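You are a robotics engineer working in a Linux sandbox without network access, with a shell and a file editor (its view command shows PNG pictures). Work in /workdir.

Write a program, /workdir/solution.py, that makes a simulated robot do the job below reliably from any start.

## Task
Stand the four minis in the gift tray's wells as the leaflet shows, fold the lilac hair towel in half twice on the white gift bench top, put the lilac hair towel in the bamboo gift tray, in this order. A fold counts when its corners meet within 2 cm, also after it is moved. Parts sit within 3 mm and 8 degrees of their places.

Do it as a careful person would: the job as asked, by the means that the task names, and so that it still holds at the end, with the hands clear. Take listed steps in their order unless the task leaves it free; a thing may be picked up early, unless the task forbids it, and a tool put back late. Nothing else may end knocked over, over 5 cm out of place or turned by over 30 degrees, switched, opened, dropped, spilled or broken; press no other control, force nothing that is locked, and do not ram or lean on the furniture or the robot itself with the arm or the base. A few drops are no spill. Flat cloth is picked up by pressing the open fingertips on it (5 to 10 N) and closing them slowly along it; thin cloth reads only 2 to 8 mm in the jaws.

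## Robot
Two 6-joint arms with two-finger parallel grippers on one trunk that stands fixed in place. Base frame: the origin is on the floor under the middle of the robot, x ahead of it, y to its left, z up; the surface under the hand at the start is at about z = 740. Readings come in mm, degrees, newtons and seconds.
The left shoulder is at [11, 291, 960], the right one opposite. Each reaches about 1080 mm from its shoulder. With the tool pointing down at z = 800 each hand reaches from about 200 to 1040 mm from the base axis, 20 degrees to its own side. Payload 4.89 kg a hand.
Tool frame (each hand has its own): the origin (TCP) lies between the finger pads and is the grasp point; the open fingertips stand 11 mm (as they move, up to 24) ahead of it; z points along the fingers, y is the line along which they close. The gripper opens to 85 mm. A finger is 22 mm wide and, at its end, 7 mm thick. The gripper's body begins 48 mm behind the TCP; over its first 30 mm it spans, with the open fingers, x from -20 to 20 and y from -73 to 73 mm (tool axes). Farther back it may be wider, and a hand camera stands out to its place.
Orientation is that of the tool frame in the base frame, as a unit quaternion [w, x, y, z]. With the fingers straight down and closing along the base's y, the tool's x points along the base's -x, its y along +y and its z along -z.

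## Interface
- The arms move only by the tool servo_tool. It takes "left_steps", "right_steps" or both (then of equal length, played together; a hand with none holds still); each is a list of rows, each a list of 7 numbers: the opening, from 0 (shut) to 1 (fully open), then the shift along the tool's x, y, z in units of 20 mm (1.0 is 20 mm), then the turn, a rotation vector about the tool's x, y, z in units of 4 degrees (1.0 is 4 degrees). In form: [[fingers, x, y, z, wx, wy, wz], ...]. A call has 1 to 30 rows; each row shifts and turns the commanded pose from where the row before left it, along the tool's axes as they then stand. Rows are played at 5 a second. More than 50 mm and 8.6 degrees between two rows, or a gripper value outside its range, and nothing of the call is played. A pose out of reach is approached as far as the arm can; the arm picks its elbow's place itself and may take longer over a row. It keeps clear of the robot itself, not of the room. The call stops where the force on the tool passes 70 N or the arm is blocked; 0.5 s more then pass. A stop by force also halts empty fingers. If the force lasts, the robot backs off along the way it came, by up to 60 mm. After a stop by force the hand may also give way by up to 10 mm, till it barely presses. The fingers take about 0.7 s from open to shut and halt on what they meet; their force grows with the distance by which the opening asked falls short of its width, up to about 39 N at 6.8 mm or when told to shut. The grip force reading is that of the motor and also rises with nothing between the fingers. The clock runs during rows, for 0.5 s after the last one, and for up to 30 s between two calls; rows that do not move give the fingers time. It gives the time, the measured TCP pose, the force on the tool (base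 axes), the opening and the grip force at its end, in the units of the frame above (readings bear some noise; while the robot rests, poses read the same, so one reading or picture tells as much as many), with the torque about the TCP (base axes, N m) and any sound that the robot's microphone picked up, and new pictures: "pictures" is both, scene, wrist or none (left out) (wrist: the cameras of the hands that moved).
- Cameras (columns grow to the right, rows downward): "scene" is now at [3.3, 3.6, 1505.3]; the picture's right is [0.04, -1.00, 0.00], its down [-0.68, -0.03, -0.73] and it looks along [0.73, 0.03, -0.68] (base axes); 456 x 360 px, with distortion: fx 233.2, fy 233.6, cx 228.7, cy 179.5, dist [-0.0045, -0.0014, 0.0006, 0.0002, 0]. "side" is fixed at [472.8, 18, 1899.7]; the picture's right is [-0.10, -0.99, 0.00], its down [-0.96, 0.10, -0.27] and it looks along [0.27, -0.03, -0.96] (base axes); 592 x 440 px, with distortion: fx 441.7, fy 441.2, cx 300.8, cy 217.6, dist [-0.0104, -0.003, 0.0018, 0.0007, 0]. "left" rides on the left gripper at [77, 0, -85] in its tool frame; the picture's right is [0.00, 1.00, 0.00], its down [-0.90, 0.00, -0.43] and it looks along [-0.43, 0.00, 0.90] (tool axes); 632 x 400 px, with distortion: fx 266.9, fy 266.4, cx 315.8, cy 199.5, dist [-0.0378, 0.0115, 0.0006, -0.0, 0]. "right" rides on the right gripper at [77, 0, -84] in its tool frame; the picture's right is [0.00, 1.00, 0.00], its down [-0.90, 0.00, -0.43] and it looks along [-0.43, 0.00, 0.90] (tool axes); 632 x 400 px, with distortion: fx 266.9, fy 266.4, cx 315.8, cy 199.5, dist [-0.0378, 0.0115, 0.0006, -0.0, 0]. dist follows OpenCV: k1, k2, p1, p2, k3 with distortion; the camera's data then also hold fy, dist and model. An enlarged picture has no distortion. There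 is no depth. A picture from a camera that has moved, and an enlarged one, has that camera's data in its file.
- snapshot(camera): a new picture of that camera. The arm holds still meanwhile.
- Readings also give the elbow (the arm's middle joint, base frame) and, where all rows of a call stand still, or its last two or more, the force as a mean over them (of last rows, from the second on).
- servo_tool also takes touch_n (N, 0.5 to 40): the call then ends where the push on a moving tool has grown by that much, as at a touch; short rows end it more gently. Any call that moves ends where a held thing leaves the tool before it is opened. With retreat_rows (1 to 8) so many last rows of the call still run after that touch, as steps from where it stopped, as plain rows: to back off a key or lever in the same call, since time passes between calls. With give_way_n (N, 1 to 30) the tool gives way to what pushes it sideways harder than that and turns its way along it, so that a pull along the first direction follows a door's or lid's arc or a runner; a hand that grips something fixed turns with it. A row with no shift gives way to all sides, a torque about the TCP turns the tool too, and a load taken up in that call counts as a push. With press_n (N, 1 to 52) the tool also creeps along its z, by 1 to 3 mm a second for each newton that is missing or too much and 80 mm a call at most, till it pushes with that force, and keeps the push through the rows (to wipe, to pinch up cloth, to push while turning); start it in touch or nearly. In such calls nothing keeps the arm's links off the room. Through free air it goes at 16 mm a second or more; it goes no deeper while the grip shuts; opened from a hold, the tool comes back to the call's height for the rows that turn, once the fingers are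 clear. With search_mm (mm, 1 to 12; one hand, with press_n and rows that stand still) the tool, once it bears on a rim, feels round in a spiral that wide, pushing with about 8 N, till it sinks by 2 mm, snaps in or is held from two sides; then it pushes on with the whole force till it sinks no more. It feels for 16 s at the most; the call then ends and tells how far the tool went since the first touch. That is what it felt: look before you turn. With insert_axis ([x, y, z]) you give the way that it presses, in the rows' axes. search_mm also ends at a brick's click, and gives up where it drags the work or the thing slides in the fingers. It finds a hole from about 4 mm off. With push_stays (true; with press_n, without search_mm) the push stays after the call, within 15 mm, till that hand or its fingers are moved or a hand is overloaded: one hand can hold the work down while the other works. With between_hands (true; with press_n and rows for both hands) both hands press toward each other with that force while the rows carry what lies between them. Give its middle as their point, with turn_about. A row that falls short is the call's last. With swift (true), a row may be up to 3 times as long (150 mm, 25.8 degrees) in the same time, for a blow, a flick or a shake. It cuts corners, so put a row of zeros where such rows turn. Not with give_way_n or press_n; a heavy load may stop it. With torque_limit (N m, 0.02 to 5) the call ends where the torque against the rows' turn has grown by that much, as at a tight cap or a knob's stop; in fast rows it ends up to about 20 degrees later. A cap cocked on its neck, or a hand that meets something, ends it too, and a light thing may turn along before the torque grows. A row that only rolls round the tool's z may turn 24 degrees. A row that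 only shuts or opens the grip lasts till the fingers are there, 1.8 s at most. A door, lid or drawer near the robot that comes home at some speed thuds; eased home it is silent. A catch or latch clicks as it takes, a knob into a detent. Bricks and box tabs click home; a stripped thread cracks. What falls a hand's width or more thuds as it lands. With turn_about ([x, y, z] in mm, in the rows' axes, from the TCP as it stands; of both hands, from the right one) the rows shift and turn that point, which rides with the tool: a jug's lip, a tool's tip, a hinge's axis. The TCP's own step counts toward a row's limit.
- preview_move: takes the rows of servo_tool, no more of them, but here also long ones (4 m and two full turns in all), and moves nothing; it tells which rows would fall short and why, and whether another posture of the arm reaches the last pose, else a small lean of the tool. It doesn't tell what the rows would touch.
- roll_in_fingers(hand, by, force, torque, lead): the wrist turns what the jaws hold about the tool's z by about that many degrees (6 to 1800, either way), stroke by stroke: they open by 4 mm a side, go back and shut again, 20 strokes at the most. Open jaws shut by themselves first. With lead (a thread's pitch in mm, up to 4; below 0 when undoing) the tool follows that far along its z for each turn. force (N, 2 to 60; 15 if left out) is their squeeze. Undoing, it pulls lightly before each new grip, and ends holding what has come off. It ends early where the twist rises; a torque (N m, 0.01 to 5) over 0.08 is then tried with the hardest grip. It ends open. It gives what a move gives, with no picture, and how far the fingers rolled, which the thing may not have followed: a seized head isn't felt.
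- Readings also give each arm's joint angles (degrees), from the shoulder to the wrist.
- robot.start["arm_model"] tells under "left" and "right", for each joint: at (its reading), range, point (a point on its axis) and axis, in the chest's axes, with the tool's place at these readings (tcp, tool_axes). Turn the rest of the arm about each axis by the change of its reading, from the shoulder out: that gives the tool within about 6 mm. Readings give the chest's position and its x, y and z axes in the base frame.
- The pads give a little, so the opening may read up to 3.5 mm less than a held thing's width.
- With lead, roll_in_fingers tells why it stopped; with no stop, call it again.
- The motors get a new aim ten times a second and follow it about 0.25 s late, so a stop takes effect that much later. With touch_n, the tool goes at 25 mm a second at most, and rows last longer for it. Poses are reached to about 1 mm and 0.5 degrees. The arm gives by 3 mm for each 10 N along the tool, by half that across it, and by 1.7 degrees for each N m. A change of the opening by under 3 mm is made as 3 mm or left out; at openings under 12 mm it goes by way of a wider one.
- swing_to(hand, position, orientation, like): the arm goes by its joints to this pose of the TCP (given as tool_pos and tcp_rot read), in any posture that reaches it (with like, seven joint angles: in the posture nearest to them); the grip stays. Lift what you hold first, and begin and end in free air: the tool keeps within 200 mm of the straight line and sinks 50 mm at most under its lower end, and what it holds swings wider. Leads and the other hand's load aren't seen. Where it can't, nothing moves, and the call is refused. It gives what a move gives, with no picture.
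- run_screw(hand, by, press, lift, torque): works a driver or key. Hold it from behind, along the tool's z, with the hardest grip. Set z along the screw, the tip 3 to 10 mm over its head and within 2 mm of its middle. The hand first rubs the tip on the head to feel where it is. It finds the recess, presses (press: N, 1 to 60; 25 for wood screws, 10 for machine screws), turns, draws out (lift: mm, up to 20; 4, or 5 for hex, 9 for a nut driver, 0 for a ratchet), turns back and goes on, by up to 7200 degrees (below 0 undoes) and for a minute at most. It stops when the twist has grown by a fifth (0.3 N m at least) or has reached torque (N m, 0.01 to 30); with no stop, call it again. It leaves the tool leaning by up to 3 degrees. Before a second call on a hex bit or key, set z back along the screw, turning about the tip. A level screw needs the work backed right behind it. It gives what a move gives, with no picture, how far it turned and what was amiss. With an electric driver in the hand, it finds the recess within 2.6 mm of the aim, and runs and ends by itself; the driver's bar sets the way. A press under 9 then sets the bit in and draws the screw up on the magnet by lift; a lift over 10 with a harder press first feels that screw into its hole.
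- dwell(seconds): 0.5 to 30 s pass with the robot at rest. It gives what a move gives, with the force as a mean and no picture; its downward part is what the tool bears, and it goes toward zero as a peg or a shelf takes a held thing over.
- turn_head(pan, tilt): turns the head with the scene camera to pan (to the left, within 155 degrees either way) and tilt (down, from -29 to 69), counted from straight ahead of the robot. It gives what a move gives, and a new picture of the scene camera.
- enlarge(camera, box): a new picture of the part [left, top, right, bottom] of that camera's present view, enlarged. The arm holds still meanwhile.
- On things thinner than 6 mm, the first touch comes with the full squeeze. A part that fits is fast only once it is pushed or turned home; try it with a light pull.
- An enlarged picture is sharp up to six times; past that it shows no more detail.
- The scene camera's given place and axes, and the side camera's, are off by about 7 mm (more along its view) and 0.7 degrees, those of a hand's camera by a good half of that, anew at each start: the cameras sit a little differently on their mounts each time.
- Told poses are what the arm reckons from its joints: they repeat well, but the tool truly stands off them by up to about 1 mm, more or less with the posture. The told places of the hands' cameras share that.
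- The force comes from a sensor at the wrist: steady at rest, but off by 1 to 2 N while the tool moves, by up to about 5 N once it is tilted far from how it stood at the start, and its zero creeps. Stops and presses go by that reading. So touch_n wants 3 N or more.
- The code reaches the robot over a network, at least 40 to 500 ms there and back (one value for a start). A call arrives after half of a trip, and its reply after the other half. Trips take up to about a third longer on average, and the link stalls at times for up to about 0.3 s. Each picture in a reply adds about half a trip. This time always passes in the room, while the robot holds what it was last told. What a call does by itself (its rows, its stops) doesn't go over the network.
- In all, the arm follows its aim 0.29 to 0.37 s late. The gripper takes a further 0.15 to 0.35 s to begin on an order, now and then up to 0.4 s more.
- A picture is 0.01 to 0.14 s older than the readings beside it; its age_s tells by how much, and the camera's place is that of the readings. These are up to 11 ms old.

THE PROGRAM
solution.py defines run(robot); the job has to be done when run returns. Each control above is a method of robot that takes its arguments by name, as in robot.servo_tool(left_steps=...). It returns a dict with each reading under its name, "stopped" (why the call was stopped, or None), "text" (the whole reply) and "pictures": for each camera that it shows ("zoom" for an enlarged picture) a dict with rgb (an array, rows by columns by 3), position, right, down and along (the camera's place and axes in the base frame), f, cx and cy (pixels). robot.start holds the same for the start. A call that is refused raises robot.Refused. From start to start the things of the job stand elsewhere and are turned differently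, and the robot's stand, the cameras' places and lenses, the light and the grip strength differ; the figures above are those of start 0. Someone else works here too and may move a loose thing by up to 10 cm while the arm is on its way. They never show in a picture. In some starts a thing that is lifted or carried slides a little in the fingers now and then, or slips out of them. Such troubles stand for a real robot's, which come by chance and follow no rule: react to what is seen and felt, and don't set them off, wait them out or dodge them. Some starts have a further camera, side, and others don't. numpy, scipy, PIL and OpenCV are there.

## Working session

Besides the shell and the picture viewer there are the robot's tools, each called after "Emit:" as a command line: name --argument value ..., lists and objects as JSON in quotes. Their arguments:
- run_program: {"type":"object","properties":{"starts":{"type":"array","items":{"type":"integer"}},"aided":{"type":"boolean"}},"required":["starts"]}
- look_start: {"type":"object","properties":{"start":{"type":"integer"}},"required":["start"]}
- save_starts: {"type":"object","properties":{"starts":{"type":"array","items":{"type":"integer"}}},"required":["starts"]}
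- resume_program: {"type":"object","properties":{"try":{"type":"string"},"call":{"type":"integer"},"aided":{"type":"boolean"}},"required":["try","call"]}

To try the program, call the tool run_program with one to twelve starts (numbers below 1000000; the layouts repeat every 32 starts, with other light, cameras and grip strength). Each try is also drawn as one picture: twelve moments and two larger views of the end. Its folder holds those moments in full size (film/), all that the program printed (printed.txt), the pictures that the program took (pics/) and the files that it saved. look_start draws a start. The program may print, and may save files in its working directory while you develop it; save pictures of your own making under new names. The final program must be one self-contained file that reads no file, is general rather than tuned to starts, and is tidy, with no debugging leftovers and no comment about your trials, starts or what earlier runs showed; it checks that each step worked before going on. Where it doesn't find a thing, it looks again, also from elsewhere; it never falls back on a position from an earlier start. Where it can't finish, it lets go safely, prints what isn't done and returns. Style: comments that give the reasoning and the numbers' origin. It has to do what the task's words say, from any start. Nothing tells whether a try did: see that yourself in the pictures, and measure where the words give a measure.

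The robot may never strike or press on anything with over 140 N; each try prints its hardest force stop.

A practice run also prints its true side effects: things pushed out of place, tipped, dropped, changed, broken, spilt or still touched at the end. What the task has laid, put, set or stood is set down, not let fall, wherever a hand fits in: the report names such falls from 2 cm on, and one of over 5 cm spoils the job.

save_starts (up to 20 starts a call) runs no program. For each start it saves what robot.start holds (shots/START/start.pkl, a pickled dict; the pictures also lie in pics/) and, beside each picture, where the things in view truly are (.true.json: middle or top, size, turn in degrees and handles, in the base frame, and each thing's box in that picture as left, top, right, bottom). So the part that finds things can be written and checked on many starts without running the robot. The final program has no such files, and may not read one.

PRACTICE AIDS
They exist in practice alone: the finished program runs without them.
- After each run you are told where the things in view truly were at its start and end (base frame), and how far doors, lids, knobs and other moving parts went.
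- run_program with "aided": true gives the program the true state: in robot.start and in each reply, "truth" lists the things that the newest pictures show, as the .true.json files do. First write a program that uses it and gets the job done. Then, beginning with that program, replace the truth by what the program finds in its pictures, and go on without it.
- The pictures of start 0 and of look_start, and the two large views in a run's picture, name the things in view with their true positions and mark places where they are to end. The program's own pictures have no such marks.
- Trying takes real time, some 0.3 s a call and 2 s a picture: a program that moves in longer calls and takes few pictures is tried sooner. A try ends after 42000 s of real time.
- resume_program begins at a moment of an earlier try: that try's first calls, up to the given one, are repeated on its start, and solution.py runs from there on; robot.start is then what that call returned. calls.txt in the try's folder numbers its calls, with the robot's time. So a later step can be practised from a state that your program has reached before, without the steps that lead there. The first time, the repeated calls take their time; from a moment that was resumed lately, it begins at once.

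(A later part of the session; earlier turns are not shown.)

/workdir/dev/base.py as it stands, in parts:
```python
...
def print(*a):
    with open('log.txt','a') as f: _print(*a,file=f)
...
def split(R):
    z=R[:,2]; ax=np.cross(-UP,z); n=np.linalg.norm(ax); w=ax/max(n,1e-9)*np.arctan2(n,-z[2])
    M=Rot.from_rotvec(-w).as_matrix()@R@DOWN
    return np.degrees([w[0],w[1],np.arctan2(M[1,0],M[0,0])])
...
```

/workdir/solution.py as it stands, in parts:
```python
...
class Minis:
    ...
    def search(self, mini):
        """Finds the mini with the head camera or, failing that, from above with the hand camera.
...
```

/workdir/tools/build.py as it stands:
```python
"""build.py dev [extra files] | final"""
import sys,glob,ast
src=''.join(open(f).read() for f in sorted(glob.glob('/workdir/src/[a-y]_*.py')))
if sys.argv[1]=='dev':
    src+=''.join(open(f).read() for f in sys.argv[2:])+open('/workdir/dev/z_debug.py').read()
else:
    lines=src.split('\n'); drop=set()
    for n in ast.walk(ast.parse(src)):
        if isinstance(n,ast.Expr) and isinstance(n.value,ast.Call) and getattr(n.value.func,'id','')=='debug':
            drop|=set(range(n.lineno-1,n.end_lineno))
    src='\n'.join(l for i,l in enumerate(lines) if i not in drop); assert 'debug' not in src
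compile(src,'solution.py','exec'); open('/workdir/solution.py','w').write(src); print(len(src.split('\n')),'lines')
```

```bash
cd /workdir && cat src/c_camera.py src/d_tray.py
```

```text
# ---------------------------------------------------------------------------------------------
# Pictures
# ---------------------------------------------------------------------------------------------

class View:
    """A picture and the geometry of its camera.

    `mount` corrects the told camera pose: a shift and a rotation vector in the camera's axes.
    `tone` is the picture divided by the bench's colour, which takes out light and colour cast.
    `hidden` marks what the camera's own gripper covers.
    """

    def __init__(self, picture, mount, white=None):
        rgb = picture["rgb"].astype(np.float32)
        self.white = self.find_white(rgb) if white is None else white
        self.tone = rgb / self.white
        self.size = np.array(rgb.shape[1::-1])
        self.hidden = np.zeros(rgb.shape[:2], np.float32)
        self.mount = mount
        self.told_eye = np.array(picture["position"], float)
        self.told_axes = Rotation.from_matrix(
            np.column_stack([picture[axis] for axis in ("right", "down", "along")])).as_matrix()
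        self.focal = np.array([picture["f"], picture.get("fy", picture["f"])])
        self.centre = np.array([picture["cx"], picture["cy"]])
        self.distortion = np.array(picture.get("dist", np.zeros(5)), float)

    @staticmethod
    def find_white(rgb):
        """The bench is the brightest large, nearly colourless thing in sight."""
        pixels = rgb[::3, ::3].reshape(-1, 3) + 1
        pixels = pixels[(np.abs(np.log(pixels[:, ::2] / pixels[:, 1:2])) < 0.25).all(axis=1)]
        return np.median(pixels[pixels[:, 1] >= np.percentile(pixels[:, 1], 70)], axis=0)

    @property
    def eye(self):
        return self.told_eye + self.told_axes @ self.mount[:3]

    @cached_property
    def edge_directions(self):
        """Each pixel's edge normal with its angle doubled, so that it is all one which side is the brighter.

        The length is near 1 on any clear edge and near 0 in the camera's grain.
        """
        logs = cv2.GaussianBlur(np.log(self.tone + 0.05), (0, 0), 1.0)
        down, right = np.gradient(logs, axis=(0, 1))
        normals = doubled(right, down).sum(axis=2)
        return np.float32(normals / (np.linalg.norm(normals, axis=2, keepdims=True) + 0.04 ** 2))

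    def project(self, points, mount=None):
        mount = self.mount if mount is None else mount
        local = ((points - self.told_eye) @ self.told_axes - mount[:3]) @ rotation(mount[3:])
        depth = np.maximum(local[..., 2], 1.0)
        x, y = local[..., 0] / depth, local[..., 1] / depth
        r2 = np.minimum(x * x + y * y, 3.0)     # the lens polynomial holds only inside the picture
        k1, k2, p1, p2, k3 = self.distortion
        gain = 1 + r2 * (k1 + r2 * (k2 + r2 * k3))
        return self.centre + self.focal * np.stack(
            [x * gain + 2 * p1 * x * y + p2 * (r2 + 2 * x * x),
             y * gain + 2 * p2 * x * y + p1 * (r2 + 2 * y * y)], axis=-1)

    def shows(self, pixels):
        inside = ((pixels > 1) & (pixels < self.size - 2)).all(axis=-1)
        return inside & (sample(self.hidden, pixels) == 0)

    def without(self, bodies):
        """This view with these convex bodies, each given by points, marked as hidden."""
        view = copy(self)
        view.hidden = self.hidden.copy()
        for points in bodies:
            corners = np.clip(self.project(points), -2e4, 2e4).astype(np.int32)
            cv2.fillConvexPoly(view.hidden, cv2.convexHull(corners), 1.0)
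        return view


def sample(image, pixels):
    """The image at fractional pixels (any shape ending in 2); zero outside of it."""
    flat = pixels.reshape(-1, 2).astype(np.float32)
    count = len(flat)
    grid = np.vstack([flat, np.zeros((512 - count % 512, 2), np.float32)]).reshape(-1, 512, 2)
    values = cv2.remap(image, grid, None, cv2.INTER_LINEAR)     # OpenCV wants a map with short sides
    return values.reshape(-1, *image.shape[2:])[:count].reshape(pixels.shape[:-1] + image.shape[2:])


def doubled(x, y):
    return np.stack([x * x - y * y, 2 * x * y], axis=-1)


def ramp(value, zero, one):
    return np.clip((value - zero) / (one - zero), 0, 1)


def tints(tone):
    """Brightness, and the logarithms of red and of blue over green, which shade barely changes."""
    logs = np.log(tone + 0.05)
    return tone.max(axis=-1), logs[..., 0] - logs[..., 1], logs[..., 2] - logs[..., 1]


def is_wood(tone):
    """The bamboo's tint is (0.21, -0.36)."""
    _, red, blue = tints(tone)
    return ramp(red - blue, 0.2, 0.55) * ramp(blue, -0.05, -0.25)


def is_lilac(tone):
    """The towel's tint is (0.16, 0.33); nothing else on the bench is that blue."""
    _, red, blue = tints(tone)
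    return ramp(blue, 0.1, 0.25) * ramp(red, 0.02, 0.08)


# A model's outline in one view: `pixels(x)` gives its points for the parameters x, `normals` point
# outward, and `inside` tells the inner side by its colour (None: any step in colour will do).
# An `optional` outline may be covered, so it helps a fit but does not count in its support.
Outline = namedtuple("Outline", "view pixels normals inside optional", defaults=(False,))


def find_edges(outline, pixels, reach):
    """The strongest step along each normal within `reach` pixels, and whether it can be used."""
    offsets = np.arange(-reach - 1.5, reach + 1.6, 0.5)
    lines = pixels[:, None] + outline.normals[:, None] * offsets[:, None]
    tones = sample(outline.view.tone, lines)
    if outline.inside is None:
        steps = np.linalg.norm(tones[:, :-4] - tones[:, 4:], axis=2) / 0.05
    else:
        share = outline.inside(tones)
        steps = (share[:, :-4] - share[:, 4:]) / 0.3
    peak = np.argmax(steps, axis=1)
    inner = np.clip(peak, 1, steps.shape[1] - 2)
    before, top, after = (steps[np.arange(len(peak)), inner + i] for i in (-1, 0, 1))
    shift = offsets[inner + 2] + 0.25 * (before - after) / np.minimum(before - 2 * top + after, -1e-6)
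    visible = outline.view.shows(lines).all(axis=1)
    found = visible & (peak == inner) & (top > 1)
    return pixels + outline.normals * np.where(found, shift, 0)[:, None], found, visible


def best_shift(view, points, normals):
    """The level shift, of up to 15, that lays a model's lines along the most edges, and their share on edges."""
    steps = np.arange(-15, 15.1, 1.25)
    shifts = level_grid(steps, steps, 0).reshape(-1, 3)
    shown = view.shows(view.project(points))
    along = sample(view.edge_directions, view.project(points[shown] + shifts[:, None])) * doubled(*normals[shown].T)
    shares = along.sum(axis=(1, 2)) / max(shown.sum(), 20)
    return shifts[shares.argmax()], shares.max()


def fit(outlines, start, spread, reaches):
    """Moves a model's parameters until its outlines lie on edges in the pictures.

    `outlines(x, reach)` lists them, `spread` is how far each parameter may be expected from
    `start`, and `reaches` are the shrinking search ranges in pixels. Returns the parameters and
    the share of the visible outline that ends within half of the last range from an edge.
    """
    start, stiffness = np.array(start, float), np.array(spread, float) ** -2
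    x = start.copy()
    for reach in reaches:
        matches = [(o, *find_edges(o, o.pixels(x), reach)) for o in outlines(x, reach)]

        def misses(params):
            return np.concatenate([((o.pixels(params) - edges) * o.normals).sum(axis=1)[found]
                                   for o, edges, found, _ in matches])

        miss = misses(x)
        slopes = np.stack([(misses(x + 1e-3 * e) - miss) / 1e-3 for e in np.eye(len(x))], axis=1)
        for scale in np.geomspace(reach, max(reach / 8, 0.3), 6):
            weights = 1 / (1 + (miss / scale) ** 2)     # Cauchy weights let stray edges go
            x = x - np.linalg.solve(slopes.T @ (slopes * weights[:, None]) + np.diag(stiffness),
                                    slopes.T @ (weights * miss) + stiffness * (x - start))
            miss = misses(x)
    counted = np.concatenate([np.full(found.sum(), not o.optional) for o, _, found, _ in matches])
    in_sight = sum(int(visible.sum()) for o, _, _, visible in matches if not o.optional)
    return x, float((np.abs(miss[counted]) < reaches[-1] / 2).sum()) / max(in_sight, 20)


class Eyes:
    """Takes pictures with the head camera ("scene") and the hand cameras."""

    def __init__(self, arms):
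        self.arms = arms
        self.mounts = {camera: np.zeros(6) for camera in ("scene", *HANDS)}
        self.newest = {}

    def view(self, camera, picture):
        white = self.newest[camera].white if camera in self.newest else None
        view = View(picture, self.mounts[camera], white)
        if camera in HANDS:
            point, axes = self.arms.point(camera), self.arms.axes(camera)
            sections = finger_sections(self.arms.width(camera)) + [2, 2, -2, 2]     # a margin all round
            links = [[(x, side * y, z) for z, half, *ys in pair for x in (-half, half) for y in ys]
                     for pair in zip(sections, sections[1:]) for side in (-1, 1)]
            palm = box_around(-63 * UP, [22, 52, 17])
            view = view.without(point + np.array([*links, palm]) @ axes.T)
        return view

    def look(self, camera):
        picture = self.arms.call("snapshot", camera=camera)["pictures"][camera]
        self.newest[camera] = self.view(camera, picture)
        return self.newest[camera]

    def look_around(self):
        """Head camera views: as the head stands, then turned ahead and to either side."""
        yield self.look("scene")
        for pan in (0, -30, 30):
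            self.arms.call("turn_head", pan=pan, tilt=42)
            yield self.look("scene")

    def look_down(self, point, yaw, lean=0.0):
        """The right hand camera's view with the open hand at that point. The camera looks toward `yaw`."""
        self.arms.move({"right": [Aim(point, within_reach("right", point, pointing(yaw, lean, yaw)), OPEN)]})
        return self.look("right")

    def close_up(self, camera, points):
        """A new, enlarged picture that holds these points; the camera stands as at its last look."""
        whole = self.newest[camera]
        pixels = whole.project(points)
        low, high = pixels.min(axis=0), pixels.max(axis=0)
        half = whole.size * np.clip(((high - low) / whole.size).max(), 1 / 6, 1) / 2    # sharp up to six times
        middle = np.clip((low + high) / 2, half, whole.size - half)
        box = [int(round(edge)) for edge in (*(middle - half), *(middle + half))]
        return self.view(camera, self.arms.call("enlarge", camera=camera, box=box)["pictures"]["zoom"])


def box_around(centre, half):
    return centre + np.array([(x, y, z) for x in (-1, 1) for y in (-1, 1) for z in (-1, 1)]) * half


def level_grid(xs, ys, z):
    """Points at height z, with x along the first index and y along the second."""
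    return np.stack(np.meshgrid(xs, ys, [z], indexing="ij"), axis=-1)[:, :, 0].astype(float)


# ---------------------------------------------------------------------------------------------
# Finding the tray and the bench's edge
# ---------------------------------------------------------------------------------------------

class Tray:
    """The tray's pose. In its own axes the row of wells runs along y on the +x side.

    The sizes are measured in hand camera pictures; heights count from the bench.
    """

    HALF, INNER, RIM, FLOOR, BLOCK = 135.0, 129.3, 32.0, 6.0, 24.0
    WELL_X, WELL_DEPTH = 98.2, BLOCK - FLOOR
    WELLS = ((93.2, 17.7), (32.1, 17.7), (-26.0, 13.7), (-88.1, 24.7))      # y and radius
    BAY_X, BAY_HALF = -31.5, (96.5, 128.0)                                  # the towel's compartment

    def __init__(self, x, y, yaw):
        self.pose = np.array([x, y, yaw])
        self.centre, self.yaw, self.axes = np.array([x, y, BENCH_Z]), yaw, spin(yaw)

    def world(self, points):
        return np.asarray(points) @ self.axes.T + self.centre

    def local(self, points):
        return (points - self.centre) @ self.axes

    def well(self, index):
        """The middle of that well's floor."""
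        return self.world([self.WELL_X, self.WELLS[index][0], self.FLOOR])

    def corners(self, margin=0.0):
        return self.world(box_around(UP * self.RIM / 2, [self.HALF + margin, self.HALF + margin, self.RIM / 2]))

    def at_well(self, points):
        """Whether these points are over a well, or too near to one for a mini to stand beside it."""
        x, y, _ = self.local(points).T
        return np.any([np.hypot(x - self.WELL_X, y - middle) < radius + 8 for middle, radius in self.WELLS], axis=0)

    def depth_in_bay(self, points):
        """How far inside the compartment's walls these points lie; negative outside."""
        return (self.BAY_HALF - np.abs(self.local(points)[:, :2] - [self.BAY_X, 0])).min(axis=1)

    def gaps(self, points):
        """The level distances of these points from the outer wall, and from the block that has the wells."""
        local = self.local(points)
        outside = np.abs(local[:, :2]).max(axis=1) - self.HALF
        return np.maximum(outside, [self.INNER - self.HALF - outside, self.BAY_X + self.BAY_HALF[0] - local[:, 0]])

    def ground(self, points):
        """These points, set down on the bench or on the part of the tray that is under them."""
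        local = self.local(points)
        on_block = (local[:, 0] > self.BAY_X + self.BAY_HALF[0]) & ~self.at_well(points)
        heights = (np.abs(local[:, :2]).max(axis=1) < self.HALF) * np.where(on_block, self.BLOCK, self.FLOOR)
        heights[self.gaps(points)[0] < 0] = self.RIM
        return points * LEVEL + UP * (BENCH_Z + heights[:, None])

    def rim(self, half):
        """Points and directions, in tray axes, along the wall's top, that far from the middle."""
        out, ahead = (np.repeat(toward(np.arange(0, 360, 90.0) + turn), 32, axis=0) for turn in (0, 90))
        along = np.tile(np.linspace(-0.93, 0.93, 32), 4)[:, None]
        return half * (out + along * ahead) + UP * self.RIM, ahead

    def silhouette(self, eye):
        """The same for the outline seen from the eye, which runs along the foot of the walls that face it."""
        points, ahead = self.rim(self.HALF)
        points[np.cross(ahead, UP) @ self.local(eye) > self.HALF, 2] = 0
        return points, ahead

    def well_rims(self, margin=0.0):
        """Points and directions, in tray axes, round the wells' mouths."""
        angles = np.arange(0, 360, 9.0)
        points = [toward(angles) * (radius + margin) + [self.WELL_X, y, self.BLOCK] for y, radius in self.WELLS]
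        return np.vstack(points), np.tile(toward(angles + 90), (len(points), 1))


class Bench:
    """The bench's near edge, as a frame: x counts inward from the edge and y runs along it."""

    def __init__(self, x, yaw):
        self.origin, self.yaw, self.axes = X * x, yaw, spin(yaw)

    def world(self, points):
        return np.asarray(points) @ self.axes.T + self.origin

    def local(self, points):
        return (points - self.origin) @ self.axes


def outward(view, points, directions):
    """Picture normals of a curve that runs anticlockwise as seen from above."""
    along = view.project(points + directions) - view.project(points - directions)
    return unit(along[:, ::-1] * [-1, 1])


def tray_outlines(view, x, reach, mount_of=lambda x: None):
    """The tray's outlines for the pose x[:3].

    Wide searches go by the wood's colour, which has no look-alikes. Narrow ones add the wells and
    take the step in red minus blue, which neither blur nor a shadow on the bench displaces.
    """
    tray = Tray(*x[:3])
    curves = [(*tray.silhouette(view.eye), is_wood if reach > 3 else lambda tone: tone @ [4, 0, -4])]
    if reach <= 3:
        curves.append((*tray.well_rims(), None))
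    for points, directions, inside in curves:
        yield Outline(view, lambda p, points=points: view.project(Tray(*p[:3]).world(points), mount_of(p)),
                      outward(view, tray.world(points), directions @ tray.axes.T), inside, inside is None)


def fit_tray(view, tray, reaches):
    pose, support = fit(partial(tray_outlines, view), tray.pose, [20, 20, 10], reaches)
    return Tray(*pose), support


def spot_tray(view):
    """The wooden square of the tray's size with the least wood around it; its yaw is known only modulo 90.

    The walls lengthen its silhouette, so a place counts only if it looks wooden at the rim's height too.
    """
    cell, middle = 4.0, np.array([850.0, -100.0, BENCH_Z])
    steps = np.arange(-720, 720, cell)
    side = int(2 * Tray.HALF / cell) | 1
    evidence = np.float32(2 * is_wood(view.tone) - 1 + is_lilac(view.tone))     # the towel may lie in it
    best, found = 0.25 * side ** 2, None
    for yaw in range(0, 90, 3):
        points = level_grid(steps, steps, 0) @ spin(yaw).T + middle
        wood = np.minimum(*(sample(evidence, pixels) * view.shows(pixels)
                            for pixels in (view.project(points), view.project(points + UP * Tray.RIM))))
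        inside, wider = (cv2.boxFilter(wood, -1, (n, n), normalize=False) for n in (side, side + 10))
        score = 2 * inside - wider
        if score.max() > best:
            best, found = score.max(), Tray(*points.reshape(-1, 3)[score.argmax(), :2], yaw)
    return found


def find_tray(view, known=None):
    """The tray in a sharp picture; None if it is not seen.

    Empty wells are darker than the wood round them, which tells their side. Later, when they are
    filled, the side is the one that agrees with the `known` pose.
    """
    def darkness_of_wells(tray):
        rims = [view.project(tray.world(tray.well_rims(margin)[0])) for margin in (-4, 5)]
        inner, outer = (sample(view.tone, rim)[..., 0] + 0.05 for rim in rims)
        return (np.log(outer / inner) * view.shows(rims[0]) * view.shows(rims[1])).sum()

    rough = spot_tray(view)
    if rough is None:
        return None
    # A camera that is not calibrated yet may show it several percent too large, so the support is judged loosely.
    square, support = fit_tray(view, rough, (30, 20, 14))
    turns = [Tray(*square.pose[:2], wrap(square.yaw + quarter)) for quarter in (0, 90, 180, 270)]
    tray = max(turns, key=darkness_of_wells if known is None else lambda tray: cos(tray.yaw - known.yaw))
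    return fit_tray(view, tray, (6, 3, 2))[0] if support > 0.6 else None


def spot_bench(view, tray):
    """The bench's near edge in a view from above it: the first long straight step on this side of the tray."""
    depths, cell = np.arange(350.0, tray.centre[0] - 100, 2.0), 2.0
    widths = view.eye[1] + np.arange(-300, 300, 6.0)
    yaws = np.arange(-10, 10.1, 0.5)
    strength = []
    for yaw in yaws:
        points = level_grid(depths, widths, BENCH_Z)
        points[..., 0] -= np.tan(np.radians(yaw)) * (points[..., 1] - view.eye[1])
        pixels = view.project(points)
        light, red, blue = tints(sample(view.tone, pixels))
        plain = view.shows(pixels) & (np.hypot(red, blue) < 0.2)
        drop = np.clip(np.log((light[2:] + 0.05) / (light[:-2] + 0.05)), -0.15, 0.15) * plain[2:] * plain[:-2]
        strength.append(drop.sum(axis=1) / 0.15)
    strength = np.array(strength)
    profile = strength.max(axis=0)
    if profile.max() < 15:      # 15 samples make 9 cm of clear edge
        return None
    last = np.flatnonzero(profile > max(15, 0.5 * profile.max()))[-1]
    index = max(last - 10, 0) + profile[max(last - 10, 0):last + 1].argmax()
    yaw = yaws[strength[:, index].argmax()]
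    return Bench(depths[index] + cell + np.tan(np.radians(yaw)) * view.eye[1], yaw)


def calibrate(hand_views, head_views, tray, bench):
    """Fits the tray, the bench's edge and the mounts of both cameras to all the views at once.

    Views with the wrist at different turns separate the hand camera's place from the tray's.
    The head camera then has to agree with them. The mounts are corrected in place.
    """
    cameras = [(view, slice(5, 11)) for view in hand_views] + [(view, slice(11, 17)) for view in head_views]
    line = level_grid([0], np.arange(-500, 560, 8.0), BENCH_Z)[0]

    def outlines(x, reach):
        for view, part in cameras:
            yield from tray_outlines(view, x, reach, lambda p, part=part: p[part])
            # From in front, the lower edge of the top looks much like the upper one.
            if reach <= 6 or view.eye[0] > x[3]:
                yield Outline(view, lambda p, v=view, part=part: v.project(Bench(*p[3:5]).world(line), p[part]),
                              outward(view, bench.world(line), -Y), None)

    # The mounts' spreads are the errors that the robot's description gives.
    spread = [30, 30, 10] + [20, 2] + [3, 3, 4, 0.3, 0.3, 0.3] + [6, 6, 15, 0.6, 0.6, 0.6]
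    start = np.r_[tray.pose, bench.origin[0], bench.yaw, np.zeros(12)]
    x, _ = fit(outlines, start, spread, (40, 25, 14, 6, 3, 2))
    hand_views[0].mount[:], head_views[0].mount[:] = x[5:11], x[11:17]
    debug("calibrated", np.round(x, 2), _)
    return Tray(*x[:3]), Bench(*x[3:5])


class Site:
    """Keeps track of the tray and the bench's edge."""

    def __init__(self, arms, eyes):
        self.arms, self.eyes = arms, eyes
        self.tray = self.bench = None

    def survey(self):
        """Finds both and calibrates the cameras on them."""
        self.arms.rest(*HANDS)
        head_view = self.overview()
        # The three views are shifted as well as turned; turns alone would not show the camera's roll.
        views = [self.eyes.look_down(self.tray.centre + [x, y, 170], yaw)
                 for x, y, yaw in ((-60, -70, -100), (30, 0, 0), (-60, 70, 100))]
        bench = spot_bench(views[2], self.tray) or spot_bench(views[0], self.tray)
        if bench is None:
            raise Trouble("the bench's edge is not in sight")
        # The towel will be folded to the tray's left, so the edge is measured there too.
        fold_place = bench.world([0, bench.local(self.tray.centre)[1] + 400, BENCH_Z])
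        edge_views = [self.eyes.look_down(fold_place + UP * 150, 100)]
        self.arms.rest("right")
        edge_views.append(self.eyes.close_up("scene", box_around(fold_place, [100, 300, 0])))
        self.tray, self.bench = calibrate(views + edge_views[:1], [head_view, edge_views[1]], self.tray, bench)
        if min(fit_tray(view, self.tray, (3,))[1] for view in (*views, head_view)) < 0.6:
            raise Trouble("the views of the tray do not agree")

    def overview(self):
        """A sharp head camera view of the tray and its surroundings; turns the head if the tray is not in sight."""
        self.arms.rest("right")
        for view in self.eyes.look_around():
            rough = spot_tray(view)
            if rough is not None:
                view = self.eyes.close_up("scene", box_around(rough.centre + [0, -110, 40], [200, 270, 50]))
                tray = find_tray(view, self.tray)
                if tray is not None:
                    self.tray = tray
                    return view
        raise Trouble("the tray is not in sight")

    def track_tray(self, view):
        """Follows the tray in a new view. Returns whether it is in sight near the place where it was."""
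        tray = self.tray
        lines = tray.silhouette(view.eye), tray.rim(Tray.HALF), tray.rim(Tray.INNER), tray.well_rims()
        points, directions = (np.vstack(part) for part in zip(*lines))
        shift, share = best_shift(view, tray.world(points), outward(view, tray.world(points), directions @ tray.axes.T))
        if share > 0.6:
            self.tray, _ = fit_tray(view, Tray(*tray.pose + shift), (3, 3, 2))
        debug("tray", shift, np.round(self.tray.pose, 1), round(share, 2))
        return share > 0.6
```

```bash
cd /workdir && sed -n 60,240p src/e_minis_seen.py; cat src/g_towel_seen.py
```

```text
    return 0.01 < abs(stance.axis[2]) <= cos(20)


def girth(axis, angles):
    """Unit vectors around an axis."""
    first = unit(np.cross(Y, axis) if abs(axis[1]) < 0.7 else np.cross(axis, UP))
    return toward(angles) @ np.array([first, np.cross(axis, first), axis])


def solids(mini, stance):
    """Points on the body and on the cap; each of the two is convex."""
    body = ((mini.radius - BEVEL, stance.sunk), (mini.radius, max(BEVEL, stance.sunk)),
            (mini.radius, mini.shoulder), (mini.cap_radius, mini.neck))
    cap = ((mini.cap_radius, mini.neck), (mini.cap_radius, mini.height - BEVEL), (mini.cap_radius - BEVEL, mini.height))
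    around = girth(stance.axis, np.arange(0, 360, 5.0))
    return [np.vstack([stance.foot + around * r + stance.axis * z for r, z in rings]) for rings in (body, cap)]


def silhouette(view, points):
    """Points two pixels apart on the outline of a convex solid, with their outward picture normals."""
    pixels = view.project(points).astype(np.float32)
    hull = cv2.convexHull(pixels, returnPoints=False)[:, 0]
    hull = np.r_[hull, hull[0]]
    sides = np.diff(pixels[hull], axis=0)
    lengths = np.r_[0, np.cumsum(np.linalg.norm(sides, axis=1))]
    count = int(np.clip(lengths[-1] / 2, 8, 300))
    places = np.interp(np.linspace(0, lengths[-1], count, endpoint=False), lengths, np.arange(len(hull)))
    index, part = places.astype(int), places[:, None] % 1
    return points[hull[index]] * (1 - part) + points[hull[index + 1]] * part, unit(sides[index, ::-1] * [1, -1])


def snap_to_edges(view, mini, stance):
    points, normals = (np.vstack(part) for part in zip(*(silhouette(view, solid) for solid in solids(mini, stance))))
    return stance._replace(foot=stance.foot + best_shift(view, points, normals)[0])


def fit_mini(view, mini, stance):
    """Refines a stance on the mini's outline: it may shift on the ground, turn if it lies, and tip if it leans."""
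    leans, hinge = is_aslant(stance), unit(np.cross(stance.axis, UP))
    pivot = min(np.vstack(solids(mini, stance)), key=lambda point: point[2]) if leans else middle_of(mini, stance)
    cap_in_front = (view.eye - stance.foot) @ stance.axis > mini.neck

    def turn(x):
        return spin(x[2]) @ rotation(hinge * x[3] * leans)

    def moved(points, x):
        return (points - pivot) @ turn(x).T + pivot + at_height(x, 0)

    def outlines(x, _):
        body, cap = (silhouette(view, moved(solid, x)) for solid in solids(mini, stance))
        # Whichever of the two is nearer to the camera covers part of the other's outline.
        front = view.project((cap if cap_in_front else body)[0]).astype(np.float32)
        for (points, normals), behind in ((body, cap_in_front), (cap, not cap_in_front)):
            free = np.array([not behind or cv2.pointPolygonTest(front, tuple(pixel), True) < -2
                             for pixel in view.project(points)])
            own = (points[free] - moved(pivot, x)) @ turn(x) + pivot
            yield Outline(view, lambda p, own=own: view.project(moved(own, p)), normals[free], None)

    x, support = fit(outlines, np.zeros(4), [9, 9, 0.01 if is_upright(stance) else 15, 10], (3, 3, 2))
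    return Stance(moved(stance.foot, x), turn(x) @ stance.axis, stance.sunk), support


def colour_share(view, mini, coloured, feet, axis):
    """For each foot, the share of a mini's visible body there that is `coloured`.

    The label's band is left out, and so are the bottles' caps, which mirror the lamps. What is
    seen at a grazing angle mirrors the ground, and counts for little.
    """
    around = girth(axis, np.arange(0, 360, 20.0))
    is_jar = mini is JAR
    rings = [(mini.radius, z, around) for z in np.arange(mini.height - 3 if is_jar else mini.shoulder, 0, -5.0)
             if not mini.label[0] < z < mini.label[1]]
    if is_jar:
        rings += [(radius, mini.height, axis) for radius in (8, 14, 20)]
    else:
        rings.append((mini.radius - 1.5, mini.shoulder + 2, unit(around + axis)))
    total, weight = np.zeros(len(feet)), np.full(len(feet), 1e-6)
    for radius, z, normals in rings:
        points = feet[:, None] + around * radius + axis * z
        rays = unit(view.eye - points)
        area = np.maximum((rays * normals).sum(axis=2), 0) ** 2 * radius * (is_jar or (rays * around).sum(axis=2) > 0)
        total += (sample(coloured, view.project(points)) * area).sum(axis=1)
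        weight += area.sum(axis=1)
    return total / weight


def best_by_colour(view, mini, coloured, middles, axes):
    """Of the stances with one of these middles and axes, up to eight distinct ones that cover the most colour."""
    proposals, best = [], []
    for axis in axes if len(middles) else ():
        feet = middles - axis * mini.height / 2
        proposals += zip(colour_share(view, mini, coloured, feet, axis), (Stance(foot, axis) for foot in feet))
    for _, stance in sorted(proposals, key=lambda proposal: -proposal[0]):
        if len(best) < 8 and all(apart(stance.foot, other.foot) > 15 for other in best):
            best.append(stance)
    return best


def find_mini(view, mini, places, tray, guesses, lying=False):
    """The mini, on one of these places, near one of the guessed stances or in its well; None if it is not seen.

    Colour proposes a few stances and the outline decides: the true one has most of its outline
    on edges, look-alikes and stances a few millimetres off have about a third.
    """
    coloured = np.float32(mini.colour(view.tone) * (1 - view.hidden))
    near = 2 * int(view.focal[0] / (view.eye[2] - BENCH_Z) * mini.radius) + 3
    colour_near = cv2.dilate(cv2.blur(coloured, (4, 4)), np.ones((near, near)))
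    ground, starts = tray.ground(places), []
    by_wall = np.minimum(*tray.gaps(ground)) < mini.height / 2
    for pitch in (0, -35, -18, 18, 35, 55) if lying else (90,):
        middles = ground[by_wall] if pitch % 90 else ground       # only the tray can hold a mini aslant
        middles = middles + UP * (mini.radius * cos(pitch) + mini.height / 2 * sin(abs(pitch)))
        middles = middles[sample(colour_near, view.project(middles)) > 0.7]
        axes = toward(np.arange(0, 360, 15.0)) * cos(pitch) + UP * sin(pitch) if lying else [UP]
        starts += [stance._replace(sunk=Tray.WELL_DEPTH * (tray.at_well(stance.foot) and not lying))
                   for stance in best_by_colour(view, mini, coloured, middles, axes)]
    starts += guesses + [snap_to_edges(view, mini, start) for start in starts + guesses]
    best, found = 0.8, None
    for start in starts + [Stance(tray.well(mini.well), UP, Tray.WELL_DEPTH)]:
        stance, support = fit_mini(view, mini, start)
        share = colour_share(view, mini, coloured, stance.foot[None], stance.axis)[0]
        in_sight = view.shows(view.project(np.vstack(solids(mini, stance)))).mean()
        score = support + share / 2 - 0.08 * is_aslant(stance)      # its one more freedom makes any fit look better
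        if in_sight > 0.6 and support > 0.5 and share > 0.1 and score > best:
            best, found = score, stance
            debug("  mini", mini.name, stance.foot, round(support, 2), round(share, 2), level=2)
    return found


def label_votes(view, mini, stance):
    """For each degree round an upright mini, the evidence for label (+) or bare body (-) there.

    Light thrown back by the bamboo tints everything near it. So the label's upper margin is
    compared with the bare band right above it, which stands in the same light.
    """
    around = toward(np.arange(360.0))
    heights = mini.label[1] + np.outer([-1, 1], np.linspace(2, 5.5, 8))
    pixels = view.project(stance.foot + around * mini.radius + stance.axis * heights[..., None, None])
    margin, bare = tints(sample(view.tone, pixels).mean(axis=1))[1]
    # Toward the limbs the picture is squeezed, and the ground blurs in.
    facing = around @ unit((view.eye - stance.foot) * LEVEL)
    weight = ramp(facing, 0.4, 0.9) * view.shows(pixels).all(axis=(0, 1))
    return (2 * ramp((margin - bare) / mini.label_tint, 0.2, 0.8) - 1) * weight


def is_upside_down(view, mini, stance):
    """The jar has much the same outline either way up, but on its lid it shows its label higher up."""
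    votes = label_votes(view, mini._replace(label=mini.height - np.flip(mini.label)), stance)
    return mini is JAR and votes.clip(0).sum() > 15      # degrees of the girth


def label_heading(votes):
    """The way that the label faces, and by how much that may be off. A label covers 182 degrees of the girth."""
    pattern = np.sign(91 - np.abs(wrap(np.arange(360.0))))
    scores = np.array([votes @ np.roll(pattern, angle) for angle in range(360)])
    best = int(scores.argmax())
    close = wrap(np.flatnonzero(scores >= scores[best] - 2 * np.abs(votes).max()) - best)
    return wrap(best + (close.max() + close.min()) / 2), (close.max() - close.min()) / 2


def slide_between(before, after, body):
    """By how many pixels a held body, given by its points at the first view, has moved in the second.

    Light and background change on the way, so only the directions of edges are compared. Grain
    on the dark parts can bring the likeness down to a quarter; under 0.15 the body is not found again.
    """
    reach = 20
    mask = np.zeros_like(before.hidden)
    cv2.fillConvexPoly(mask, cv2.convexHull(before.project(body).astype(np.int32)), 1.0)
    mask = cv2.dilate(mask, np.ones((5, 5))) * (1 - before.hidden)
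    pattern = (before.edge_directions * mask[..., None])[reach:-reach, reach:-reach]
    likeness = cv2.matchTemplate(after.edge_directions, pattern, cv2.TM_CCORR) / (pattern ** 2).sum()
    _, best, _, place = cv2.minMaxLoc(likeness)
    debug("slide", np.subtract(place, reach), round(best, 2), round(float(likeness[reach + 5, reach]), 2))
    return np.hypot(*np.subtract(place, reach)) if best > 0.15 else reach


# ---------------------------------------------------------------------------------------------
# Finding the towel
# ---------------------------------------------------------------------------------------------

# Measured in pictures: the towel's sides after 0, 1 and 2 folds, and the thickness of one layer.
SIZES, LAYER = np.array([(292, 436), (143, 436), (146, 208)]), 5.8
NEAR_RIGHT, FAR_RIGHT, FAR_LEFT, NEAR_LEFT = range(4)
NEAR, FAR = [NEAR_RIGHT, NEAR_LEFT], [FAR_RIGHT, FAR_LEFT]


class Cloth:
    """The outline of the towel as it lies, folded or not: four corners in the bench's axes."""

    def __init__(self, corners):
        self.corners, self.middle = corners, corners.mean(axis=0)
        self.inward = corners[FAR] - corners[NEAR]
        across = corners[[NEAR_LEFT, FAR_LEFT]] - corners[[NEAR_RIGHT, FAR_RIGHT]]
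        self.depths, self.widths = np.linalg.norm([self.inward, across], axis=2)
        self.yaw = heading(self.depths @ self.inward + self.widths @ np.cross(across, UP))     # long sides count most

    def moved(self, x):
        """Shifted by x[:2] and turned by x[2] about its middle."""
        return Cloth((self.corners - self.middle) @ spin(x[2]).T + self.middle + x * LEVEL)

    def with_depths(self, depths):
        """The same far edge, with the near corners that far from it."""
        corners = self.corners.copy()
        corners[NEAR] = corners[FAR] - unit(self.inward) * np.reshape(depths, (-1, 1))
        return Cloth(corners)

    def surroundings(self, margin=35):
        return np.vstack([box_around(corner + UP * 15, [margin, margin, 15]) for corner in self.corners])

    @property
    def folds(self):
        """Each fold halves the area."""
        return int(np.clip(round(np.log2(np.prod(SIZES[0]) / self.depths.mean() / self.widths.mean())), 0, 2))

    @property
    def misfit(self):
        """By how much a side differs at most from that of a towel that is folded true."""
        return np.abs(sorted([self.depths, self.widths], key=sum) - SIZES[self.folds][:, None]).max()


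def spot_towel(view, bench):
    """The rectangle round the largest lilac patch; None if there is none of 15 square centimetres."""
    cell = 3.0
    points = level_grid(np.arange(-90, 700, cell), np.arange(-800, 900, cell), BENCH_Z)
    pixels = view.project(bench.world(points + UP * LAYER))
    lilac = np.uint8((is_lilac(sample(view.tone, pixels)) > 0.5) & view.shows(pixels))
    _, labels = cv2.connectedComponents(cv2.morphologyEx(lilac, cv2.MORPH_OPEN, np.ones((3, 3))))
    patch = points[labels == 1 + np.bincount(labels.ravel(), minlength=2)[1:].argmax()]
    if len(patch) * cell ** 2 < 1500:
        return None
    axes = spin(wrap(cv2.minAreaRect(np.float32(patch[:, :2]))[2], 90))
    (near, right, z), (far, left, _) = (patch @ axes).min(axis=0), (patch @ axes).max(axis=0)
    return Cloth(np.array([(near, right, z), (far, right, z), (far, left, z), (near, left, z)]) @ axes.T)


def fit_towel(view, bench, cloth_of, spread, thickness, sides=range(4)):
    """Fits the outline `cloth_of(x)`, or some of its sides. Returns it with its support.

    Side i runs from corner i to the next. On the near side the outline is the lowest layer's hem,
    told by tint from the dark gaps between the layers. Elsewhere it is the top face's edge, and at
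    the head camera's slant each millimetre of height makes one in the place, so `thickness` matters.
    """
    along = np.linspace(0.04, 0.96, 50)[:, None]

    def side(x, index):
        start, end = bench.world(cloth_of(x).corners[[index, (index + 1) % 4]])
        return start + (end - start) * along + UP * (LAYER / 2 if index == NEAR_LEFT else thickness), unit(end - start)

    def outlines(x, _):
        for index in sides:
            inside = is_lilac if index == NEAR_LEFT else lambda tone: tone @ [0, -6, 6]     # blue minus green
            yield Outline(view, lambda p, index=index: view.project(side(p, index)[0]),
                          outward(view, *side(x, index)), inside)

    x, support = fit(outlines, np.zeros(len(spread)), spread, (36, 24, 12, 6, 4))
    return cloth_of(x), support


def outline_of_towel(view, bench, rough, floor):
    """Refines the rough rectangle corner by corner, for a towel that lies `floor` above the bench."""
    thickness, corners = LAYER * 2 ** rough.folds, rough.corners + UP * floor
    corners[FAR, 0] -= 1.2 * (floor + thickness - LAYER)      # it was drawn for a single layer, seen 40 degrees down
    return fit_towel(view, bench, lambda x: Cloth(corners + x.reshape(4, 2) @ [X, Y]), [20] * 8, thickness)
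```

```bash
cd /workdir && python3 tools/build.py final && cat > tools/lint.py <<'E'
import ast,re,collections
src=open('/workdir/solution.py').read(); tree=ast.parse(src)
print('long lines',[i+1 for i,l in enumerate(src.split('\n')) if len(l)>120])
loads=collections.Counter([n.id for n in ast.walk(tree) if isinstance(n,ast.Name) and isinstance(n.ctx,ast.Load)]+[n.attr for n in ast.walk(tree) if isinstance(n,ast.Attribute) and isinstance(n.ctx,ast.Load)])
defs=set()
for n in ast.walk(tree):
    if isinstance(n,(ast.FunctionDef,ast.ClassDef)): defs.add(n.name)
    elif isinstance(n,ast.alias): defs.add(n.asname or n.name)
    elif isinstance(n,ast.Name) and isinstance(n.ctx,ast.Store): defs.add(n.id)
    elif isinstance(n,ast.Attribute) and isinstance(n.ctx,ast.Store): defs.add(n.attr)
print('unused',sorted(d for d in defs if not loads[d]))
for f in ast.walk(tree):
    if isinstance(f,ast.FunctionDef):
        st={n.id for n in ast.walk(f) if isinstance(n,ast.Name) and isinstance(n.ctx,ast.Store)}|{a.arg for a in f.args.args}
        ld={n.id for n in ast.walk(f) if isinstance(n,ast.Name) and isinstance(n.ctx,ast.Load)}
        if st-ld-{'_','self'}: print('unused local',f.name,st-ld-{'_','self'})
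for i,l in enumerate(src.split('\n')):
    if re.search(r'\b(truth|debug|open\(|pickle|trial|trials|runs? \d|start \d|earlier|TODO)',l): print('word',i+1,l)
E
python3 tools/lint.py; python3 -m pyflakes solution.py 2>&1 | head; md5sum solution.py
```

```text
1808 lines
long lines []
unused ['_', '__init__', 'run']
python3.13: No module named pyflakes
f1e89b56aed8403220a4384d1bc504b1  solution.py
```

Emit:
run_program --starts '[6407,6411,6414,6415,6418,6403]'

```text
start 6407: the program ran to its end; ended at 688 s after 332 calls; force stops 0; side effects: none; picture: runs/034_start6407/film.png
truly, at the start (base frame, mm): bamboo gift tray middle [790.0, -183.0, 756.0], turned -91.0 degrees; green mini shampoo bottle middle [658.0, -434.0, 784.0], turned 149.0 degrees; orange mini conditioner bottle middle [906.0, -366.0, 784.0], turned 152.0 degrees; brown mini hair oil bottle middle [955.0, -451.0, 774.0], turned 136.0 degrees; pink mini hair mask jar middle [885.0, -470.0, 763.0], turned 60.0 degrees; lilac hair towel middle [810.0, 273.0, 743.0], its own corners [[627.0, 86.0, 743.0], [914.0, 31.0, 743.0], [996.0, 462.0, 743.0], [702.0, 515.0, 745.0]], 99% lying open; white gift bench top top [910.0, 50.0, 740.0], turned -90.0 degrees; bamboo gift tray top [791.0, -152.0, 746.0], turned -91.0 degrees
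truly, at the end (base frame, mm): bamboo gift tray middle [790.0, -183.0, 756.0], turned -91.0 degrees; green mini shampoo bottle middle [881.0, -283.0, 790.0], turned -91.0 degrees; orange mini conditioner bottle middle [820.0, -281.0, 790.0], turned -91.0 degrees; brown mini hair oil bottle middle [763.0, -281.0, 780.0], turned -93.0 degrees; pink mini hair mask jar middle [701.0, -280.0, 769.0], turned -90.0 degrees; lilac hair towel middle [785.0, -147.0, 758.0], its own corners [[678.0, -79.0, 761.0], [686.0, -78.0, 769.0], [680.0, -78.0, 749.0], [674.0, -80.0, 756.0]], 25% lying open; white gift bench top top [910.0, 50.0, 740.0], turned -90.0 degrees; bamboo gift tray top [790.0, -152.0, 746.0], turned -91.0 degrees
Trouble: stopped in row 19 (right hand): the held thing left the tool; the commanded pose is now the measured one.
Trouble: stopped in row 9 (right hand): the held thing left the tool; the commanded pose is now the measured one.
Done.

start 6411: the program ran to its end; ended at 550 s after 301 calls; force stops 0; side effects: none; picture: runs/034_start6411/film.png
truly, at the start (base frame, mm): bamboo gift tray middle [826.0, -246.0, 756.0], turned -92.0 degrees; green mini shampoo bottle middle [771.0, -533.0, 784.0], turned -178.0 degrees; orange mini conditioner bottle middle [762.0, -428.0, 784.0], turned 160.0 degrees; brown mini hair oil bottle middle [647.0, -385.0, 774.0], turned -66.0 degrees; pink mini hair mask jar middle [853.0, -501.0, 763.0], turned -60.0 degrees; lilac hair towel middle [871.0, 233.0, 743.0], its own corners [[696.0, 38.0, 743.0], [985.0, -4.0, 743.0], [1049.0, 430.0, 743.0], [754.0, 471.0, 745.0]], 99% lying open; white gift bench top top [910.0, 0.0, 740.0], turned -90.0 degrees; bamboo gift tray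 top [828.0, -215.0, 746.0], turned -92.0 degrees
truly, at the end (base frame, mm): bamboo gift tray middle [826.0, -246.0, 756.0], turned -92.0 degrees; green mini shampoo bottle middle [915.0, -347.0, 790.0], turned -93.0 degrees; orange mini conditioner bottle middle [855.0, -345.0, 790.0], turned -94.0 degrees; brown mini hair oil bottle middle [797.0, -343.0, 780.0], turned -91.0 degrees; pink mini hair mask jar middle [734.0, -341.0, 769.0], turned -93.0 degrees; lilac hair towel middle [817.0, -209.0, 758.0], its own corners [[710.0, -140.0, 761.0], [717.0, -138.0, 768.0], [715.0, -139.0, 749.0], [707.0, -143.0, 755.0]], 25% lying open; white gift bench top top [910.0, 0.0, 740.0], turned -90.0 degrees; bamboo gift tray top [828.0, -215.0, 746.0], turned -92.0 degrees
Trouble: the tray is not in sight.
Trouble: the tray is not in sight.
Trouble: the tray is not in sight.
Trouble: the tray is not in sight.
Trouble: the tray is not in sight.
Trouble: the tray is not in sight.
Not done: see that the minis still stand.

start 6414: the program ran to its end; ended at 479 s after 260 calls; force stops 0; side effects: none; picture: runs/034_start6414/film.png
truly, at the start (base frame, mm): bamboo gift tray middle [788.0, -114.0, 756.0], turned -89.0 degrees; green mini shampoo bottle middle [852.0, -365.0, 784.0], turned 55.0 degrees; orange mini conditioner bottle middle [786.0, -411.0, 784.0], turned -116.0 degrees; brown mini hair oil bottle middle [741.0, -324.0, 774.0], turned 116.0 degrees; pink mini hair mask jar middle [673.0, -324.0, 763.0], turned -108.0 degrees; lilac hair towel middle [842.0, 342.0, 743.0], its own corners [[661.0, 153.0, 743.0], [948.0, 101.0, 743.0], [1027.0, 532.0, 743.0], [732.0, 583.0, 745.0]], 99% lying open; white gift bench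 top top [910.0, 100.0, 740.0], turned -90.0 degrees; bamboo gift tray top [787.0, -82.0, 746.0], turned -89.0 degrees
truly, at the end (base frame, mm): bamboo gift tray middle [787.0, -113.0, 756.0], turned -89.0 degrees; green mini shampoo bottle middle [882.0, -209.0, 790.0], turned -88.0 degrees; orange mini conditioner bottle middle [821.0, -210.0, 790.0], turned -89.0 degrees; brown mini hair oil bottle middle [762.0, -211.0, 780.0], turned -89.0 degrees; pink mini hair mask jar middle [701.0, -213.0, 769.0], turned -88.0 degrees; lilac hair towel middle [779.0, -77.0, 758.0], its own corners [[669.0, -12.0, 761.0], [677.0, -9.0, 768.0], [675.0, -9.0, 749.0], [671.0, -8.0, 755.0]], 27% lying open; white gift bench top top [910.0, 100.0, 740.0], turned -90.0 degrees; bamboo gift tray top [787.0, -82.0, 746.0], turned -89.0 degrees
Done.

start 6415: the program ran to its end; ended at 670 s after 335 calls; force stops 0; side effects: none; picture: runs/034_start6415/film.png
truly, at the start (base frame, mm): bamboo gift tray middle [794.0, -171.0, 756.0], turned -90.0 degrees; green mini shampoo bottle middle [747.0, -354.0, 784.0], turned 7.0 degrees; orange mini conditioner bottle middle [649.0, -421.0, 784.0], turned -8.0 degrees; brown mini hair oil bottle middle [774.0, -452.0, 774.0], turned 40.0 degrees; pink mini hair mask jar middle [859.0, -369.0, 763.0], turned 94.0 degrees; lilac hair towel middle [875.0, 264.0, 743.0], its own corners [[716.0, 56.0, 743.0], [1008.0, 37.0, 743.0], [1037.0, 474.0, 743.0], [738.0, 491.0, 745.0]], 99% lying open; white gift bench top top [910.0, 50.0, 740.0], turned -90.0 degrees; bamboo gift tray top [794.0, -140.0, 746.0], turned -90.0 degrees
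truly, at the end (base frame, mm): bamboo gift tray middle [794.0, -171.0, 756.0], turned -90.0 degrees; green mini shampoo bottle middle [887.0, -271.0, 790.0], turned -91.0 degrees; orange mini conditioner bottle middle [825.0, -269.0, 790.0], turned -92.0 degrees; brown mini hair oil bottle middle [767.0, -270.0, 780.0], turned -89.0 degrees; pink mini hair mask jar middle [705.0, -270.0, 769.0], turned -91.0 degrees; lilac hair towel middle [786.0, -135.0, 758.0], its own corners [[678.0, -65.0, 761.0], [689.0, -64.0, 769.0], [683.0, -67.0, 749.0], [679.0, -62.0, 755.0]], 26% lying open; white gift bench top top [910.0, 50.0, 740.0], turned -90.0 degrees; bamboo gift tray top [794.0, -140.0, 746.0], turned -90.0 degrees
Trouble: stopped in row 5 (right hand): the held thing left the tool; the commanded pose is now the measured one.
Trouble: the pink hair mask is not in the fingers.
Trouble: the tray is not in sight.
Trouble: the tray is not in sight.
Trouble: the tray is not in sight.
Trouble: the tray is not in sight.
Trouble: the tray is not in sight.
Trouble: the tray is not in sight.
Not done: see that the minis still stand.

start 6418: the program ran to its end; ended at 545 s after 294 calls; force stops 0; side effects: none; picture: runs/034_start6418/film.png
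truly, at the start (base frame, mm): bamboo gift tray middle [763.0, -226.0, 756.0], turned -86.0 degrees; green mini shampoo bottle middle [747.0, -417.0, 784.0], turned -96.0 degrees; orange mini conditioner bottle middle [823.0, -441.0, 784.0], turned -109.0 degrees; brown mini hair oil bottle middle [947.0, -458.0, 774.0], turned 20.0 degrees; pink mini hair mask jar middle [676.0, -512.0, 763.0], turned -119.0 degrees; lilac hair towel middle [861.0, 212.0, 743.0], its own corners [[644.0, 65.0, 743.0], [915.0, -45.0, 743.0], [1081.0, 360.0, 743.0], [804.0, 471.0, 745.0]], 99% lying open; white gift bench top top [910.0, 0.0, 740.0], turned -90.0 degrees; bamboo gift tray top [760.0, -195.0, 746.0], turned -86.0 degrees
truly, at the end (base frame, mm): bamboo gift tray middle [763.0, -226.0, 756.0], turned -86.0 degrees; green mini shampoo bottle middle [863.0, -317.0, 790.0], turned -87.0 degrees; orange mini conditioner bottle middle [803.0, -321.0, 790.0], turned -86.0 degrees; brown mini hair oil bottle middle [744.0, -326.0, 780.0], turned -82.0 degrees; pink mini hair mask jar middle [682.0, -330.0, 769.0], turned -84.0 degrees; lilac hair towel middle [748.0, -191.0, 758.0], its own corners [[635.0, -130.0, 761.0], [642.0, -130.0, 768.0], [643.0, -127.0, 749.0], [634.0, -131.0, 755.0]], 26% lying open; white gift bench top top [910.0, 0.0, 740.0], turned -90.0 degrees; bamboo gift tray top [760.0, -195.0, 746.0], turned -86.0 degrees
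Trouble: the tray is not in sight.
Trouble: the tray is not in sight.
Trouble: the tray is not in sight.
Trouble: the tray is not in sight.
Trouble: the tray is not in sight.
Trouble: the tray is not in sight.
Not done: see that the minis still stand.

start 6403: the program ran to its end; ended at 558 s after 288 calls; force stops 0; side effects: none; picture: runs/034_start6403/film.png
truly, at the start (base frame, mm): bamboo gift tray middle [816.0, -277.0, 756.0], turned -86.0 degrees; green mini shampoo bottle middle [773.0, -493.0, 784.0], turned -26.0 degrees; orange mini conditioner bottle middle [871.0, -588.0, 784.0], turned -4.0 degrees; brown mini hair oil bottle middle [883.0, -478.0, 774.0], turned 36.0 degrees; pink mini hair mask jar middle [687.0, -556.0, 763.0], turned 136.0 degrees; lilac hair towel middle [873.0, 162.0, 743.0], its own corners [[760.0, -75.0, 743.0], [1049.0, -34.0, 743.0], [988.0, 401.0, 743.0], [693.0, 356.0, 745.0]], 99% lying open; white gift bench top top [910.0, -50.0, 740.0], turned -90.0 degrees; bamboo gift tray top [814.0, -245.0, 746.0], turned -86.0 degrees
truly, at the end (base frame, mm): bamboo gift tray middle [816.0, -277.0, 756.0], turned -86.0 degrees; green mini shampoo bottle middle [915.0, -368.0, 790.0], turned -87.0 degrees; orange mini conditioner bottle middle [853.0, -372.0, 790.0], turned -87.0 degrees; brown mini hair oil bottle middle [796.0, -376.0, 780.0], turned -84.0 degrees; pink mini hair mask jar middle [735.0, -380.0, 769.0], turned -87.0 degrees; lilac hair towel middle [801.0, -244.0, 758.0], its own corners [[691.0, -179.0, 760.0], [700.0, -175.0, 767.0], [688.0, -184.0, 749.0], [698.0, -176.0, 755.0]], 26% lying open; white gift bench top top [910.0, -50.0, 740.0], turned -90.0 degrees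; bamboo gift tray top [814.0, -245.0, 746.0], turned -86.0 degrees
Trouble: the tray is not in sight.
Trouble: the tray is not in sight.
Trouble: the tray is not in sight.
Trouble: the tray is not in sight.
Trouble: the tray is not in sight.
Trouble: the tray is not in sight.
Not done: see that the minis still stand.
```

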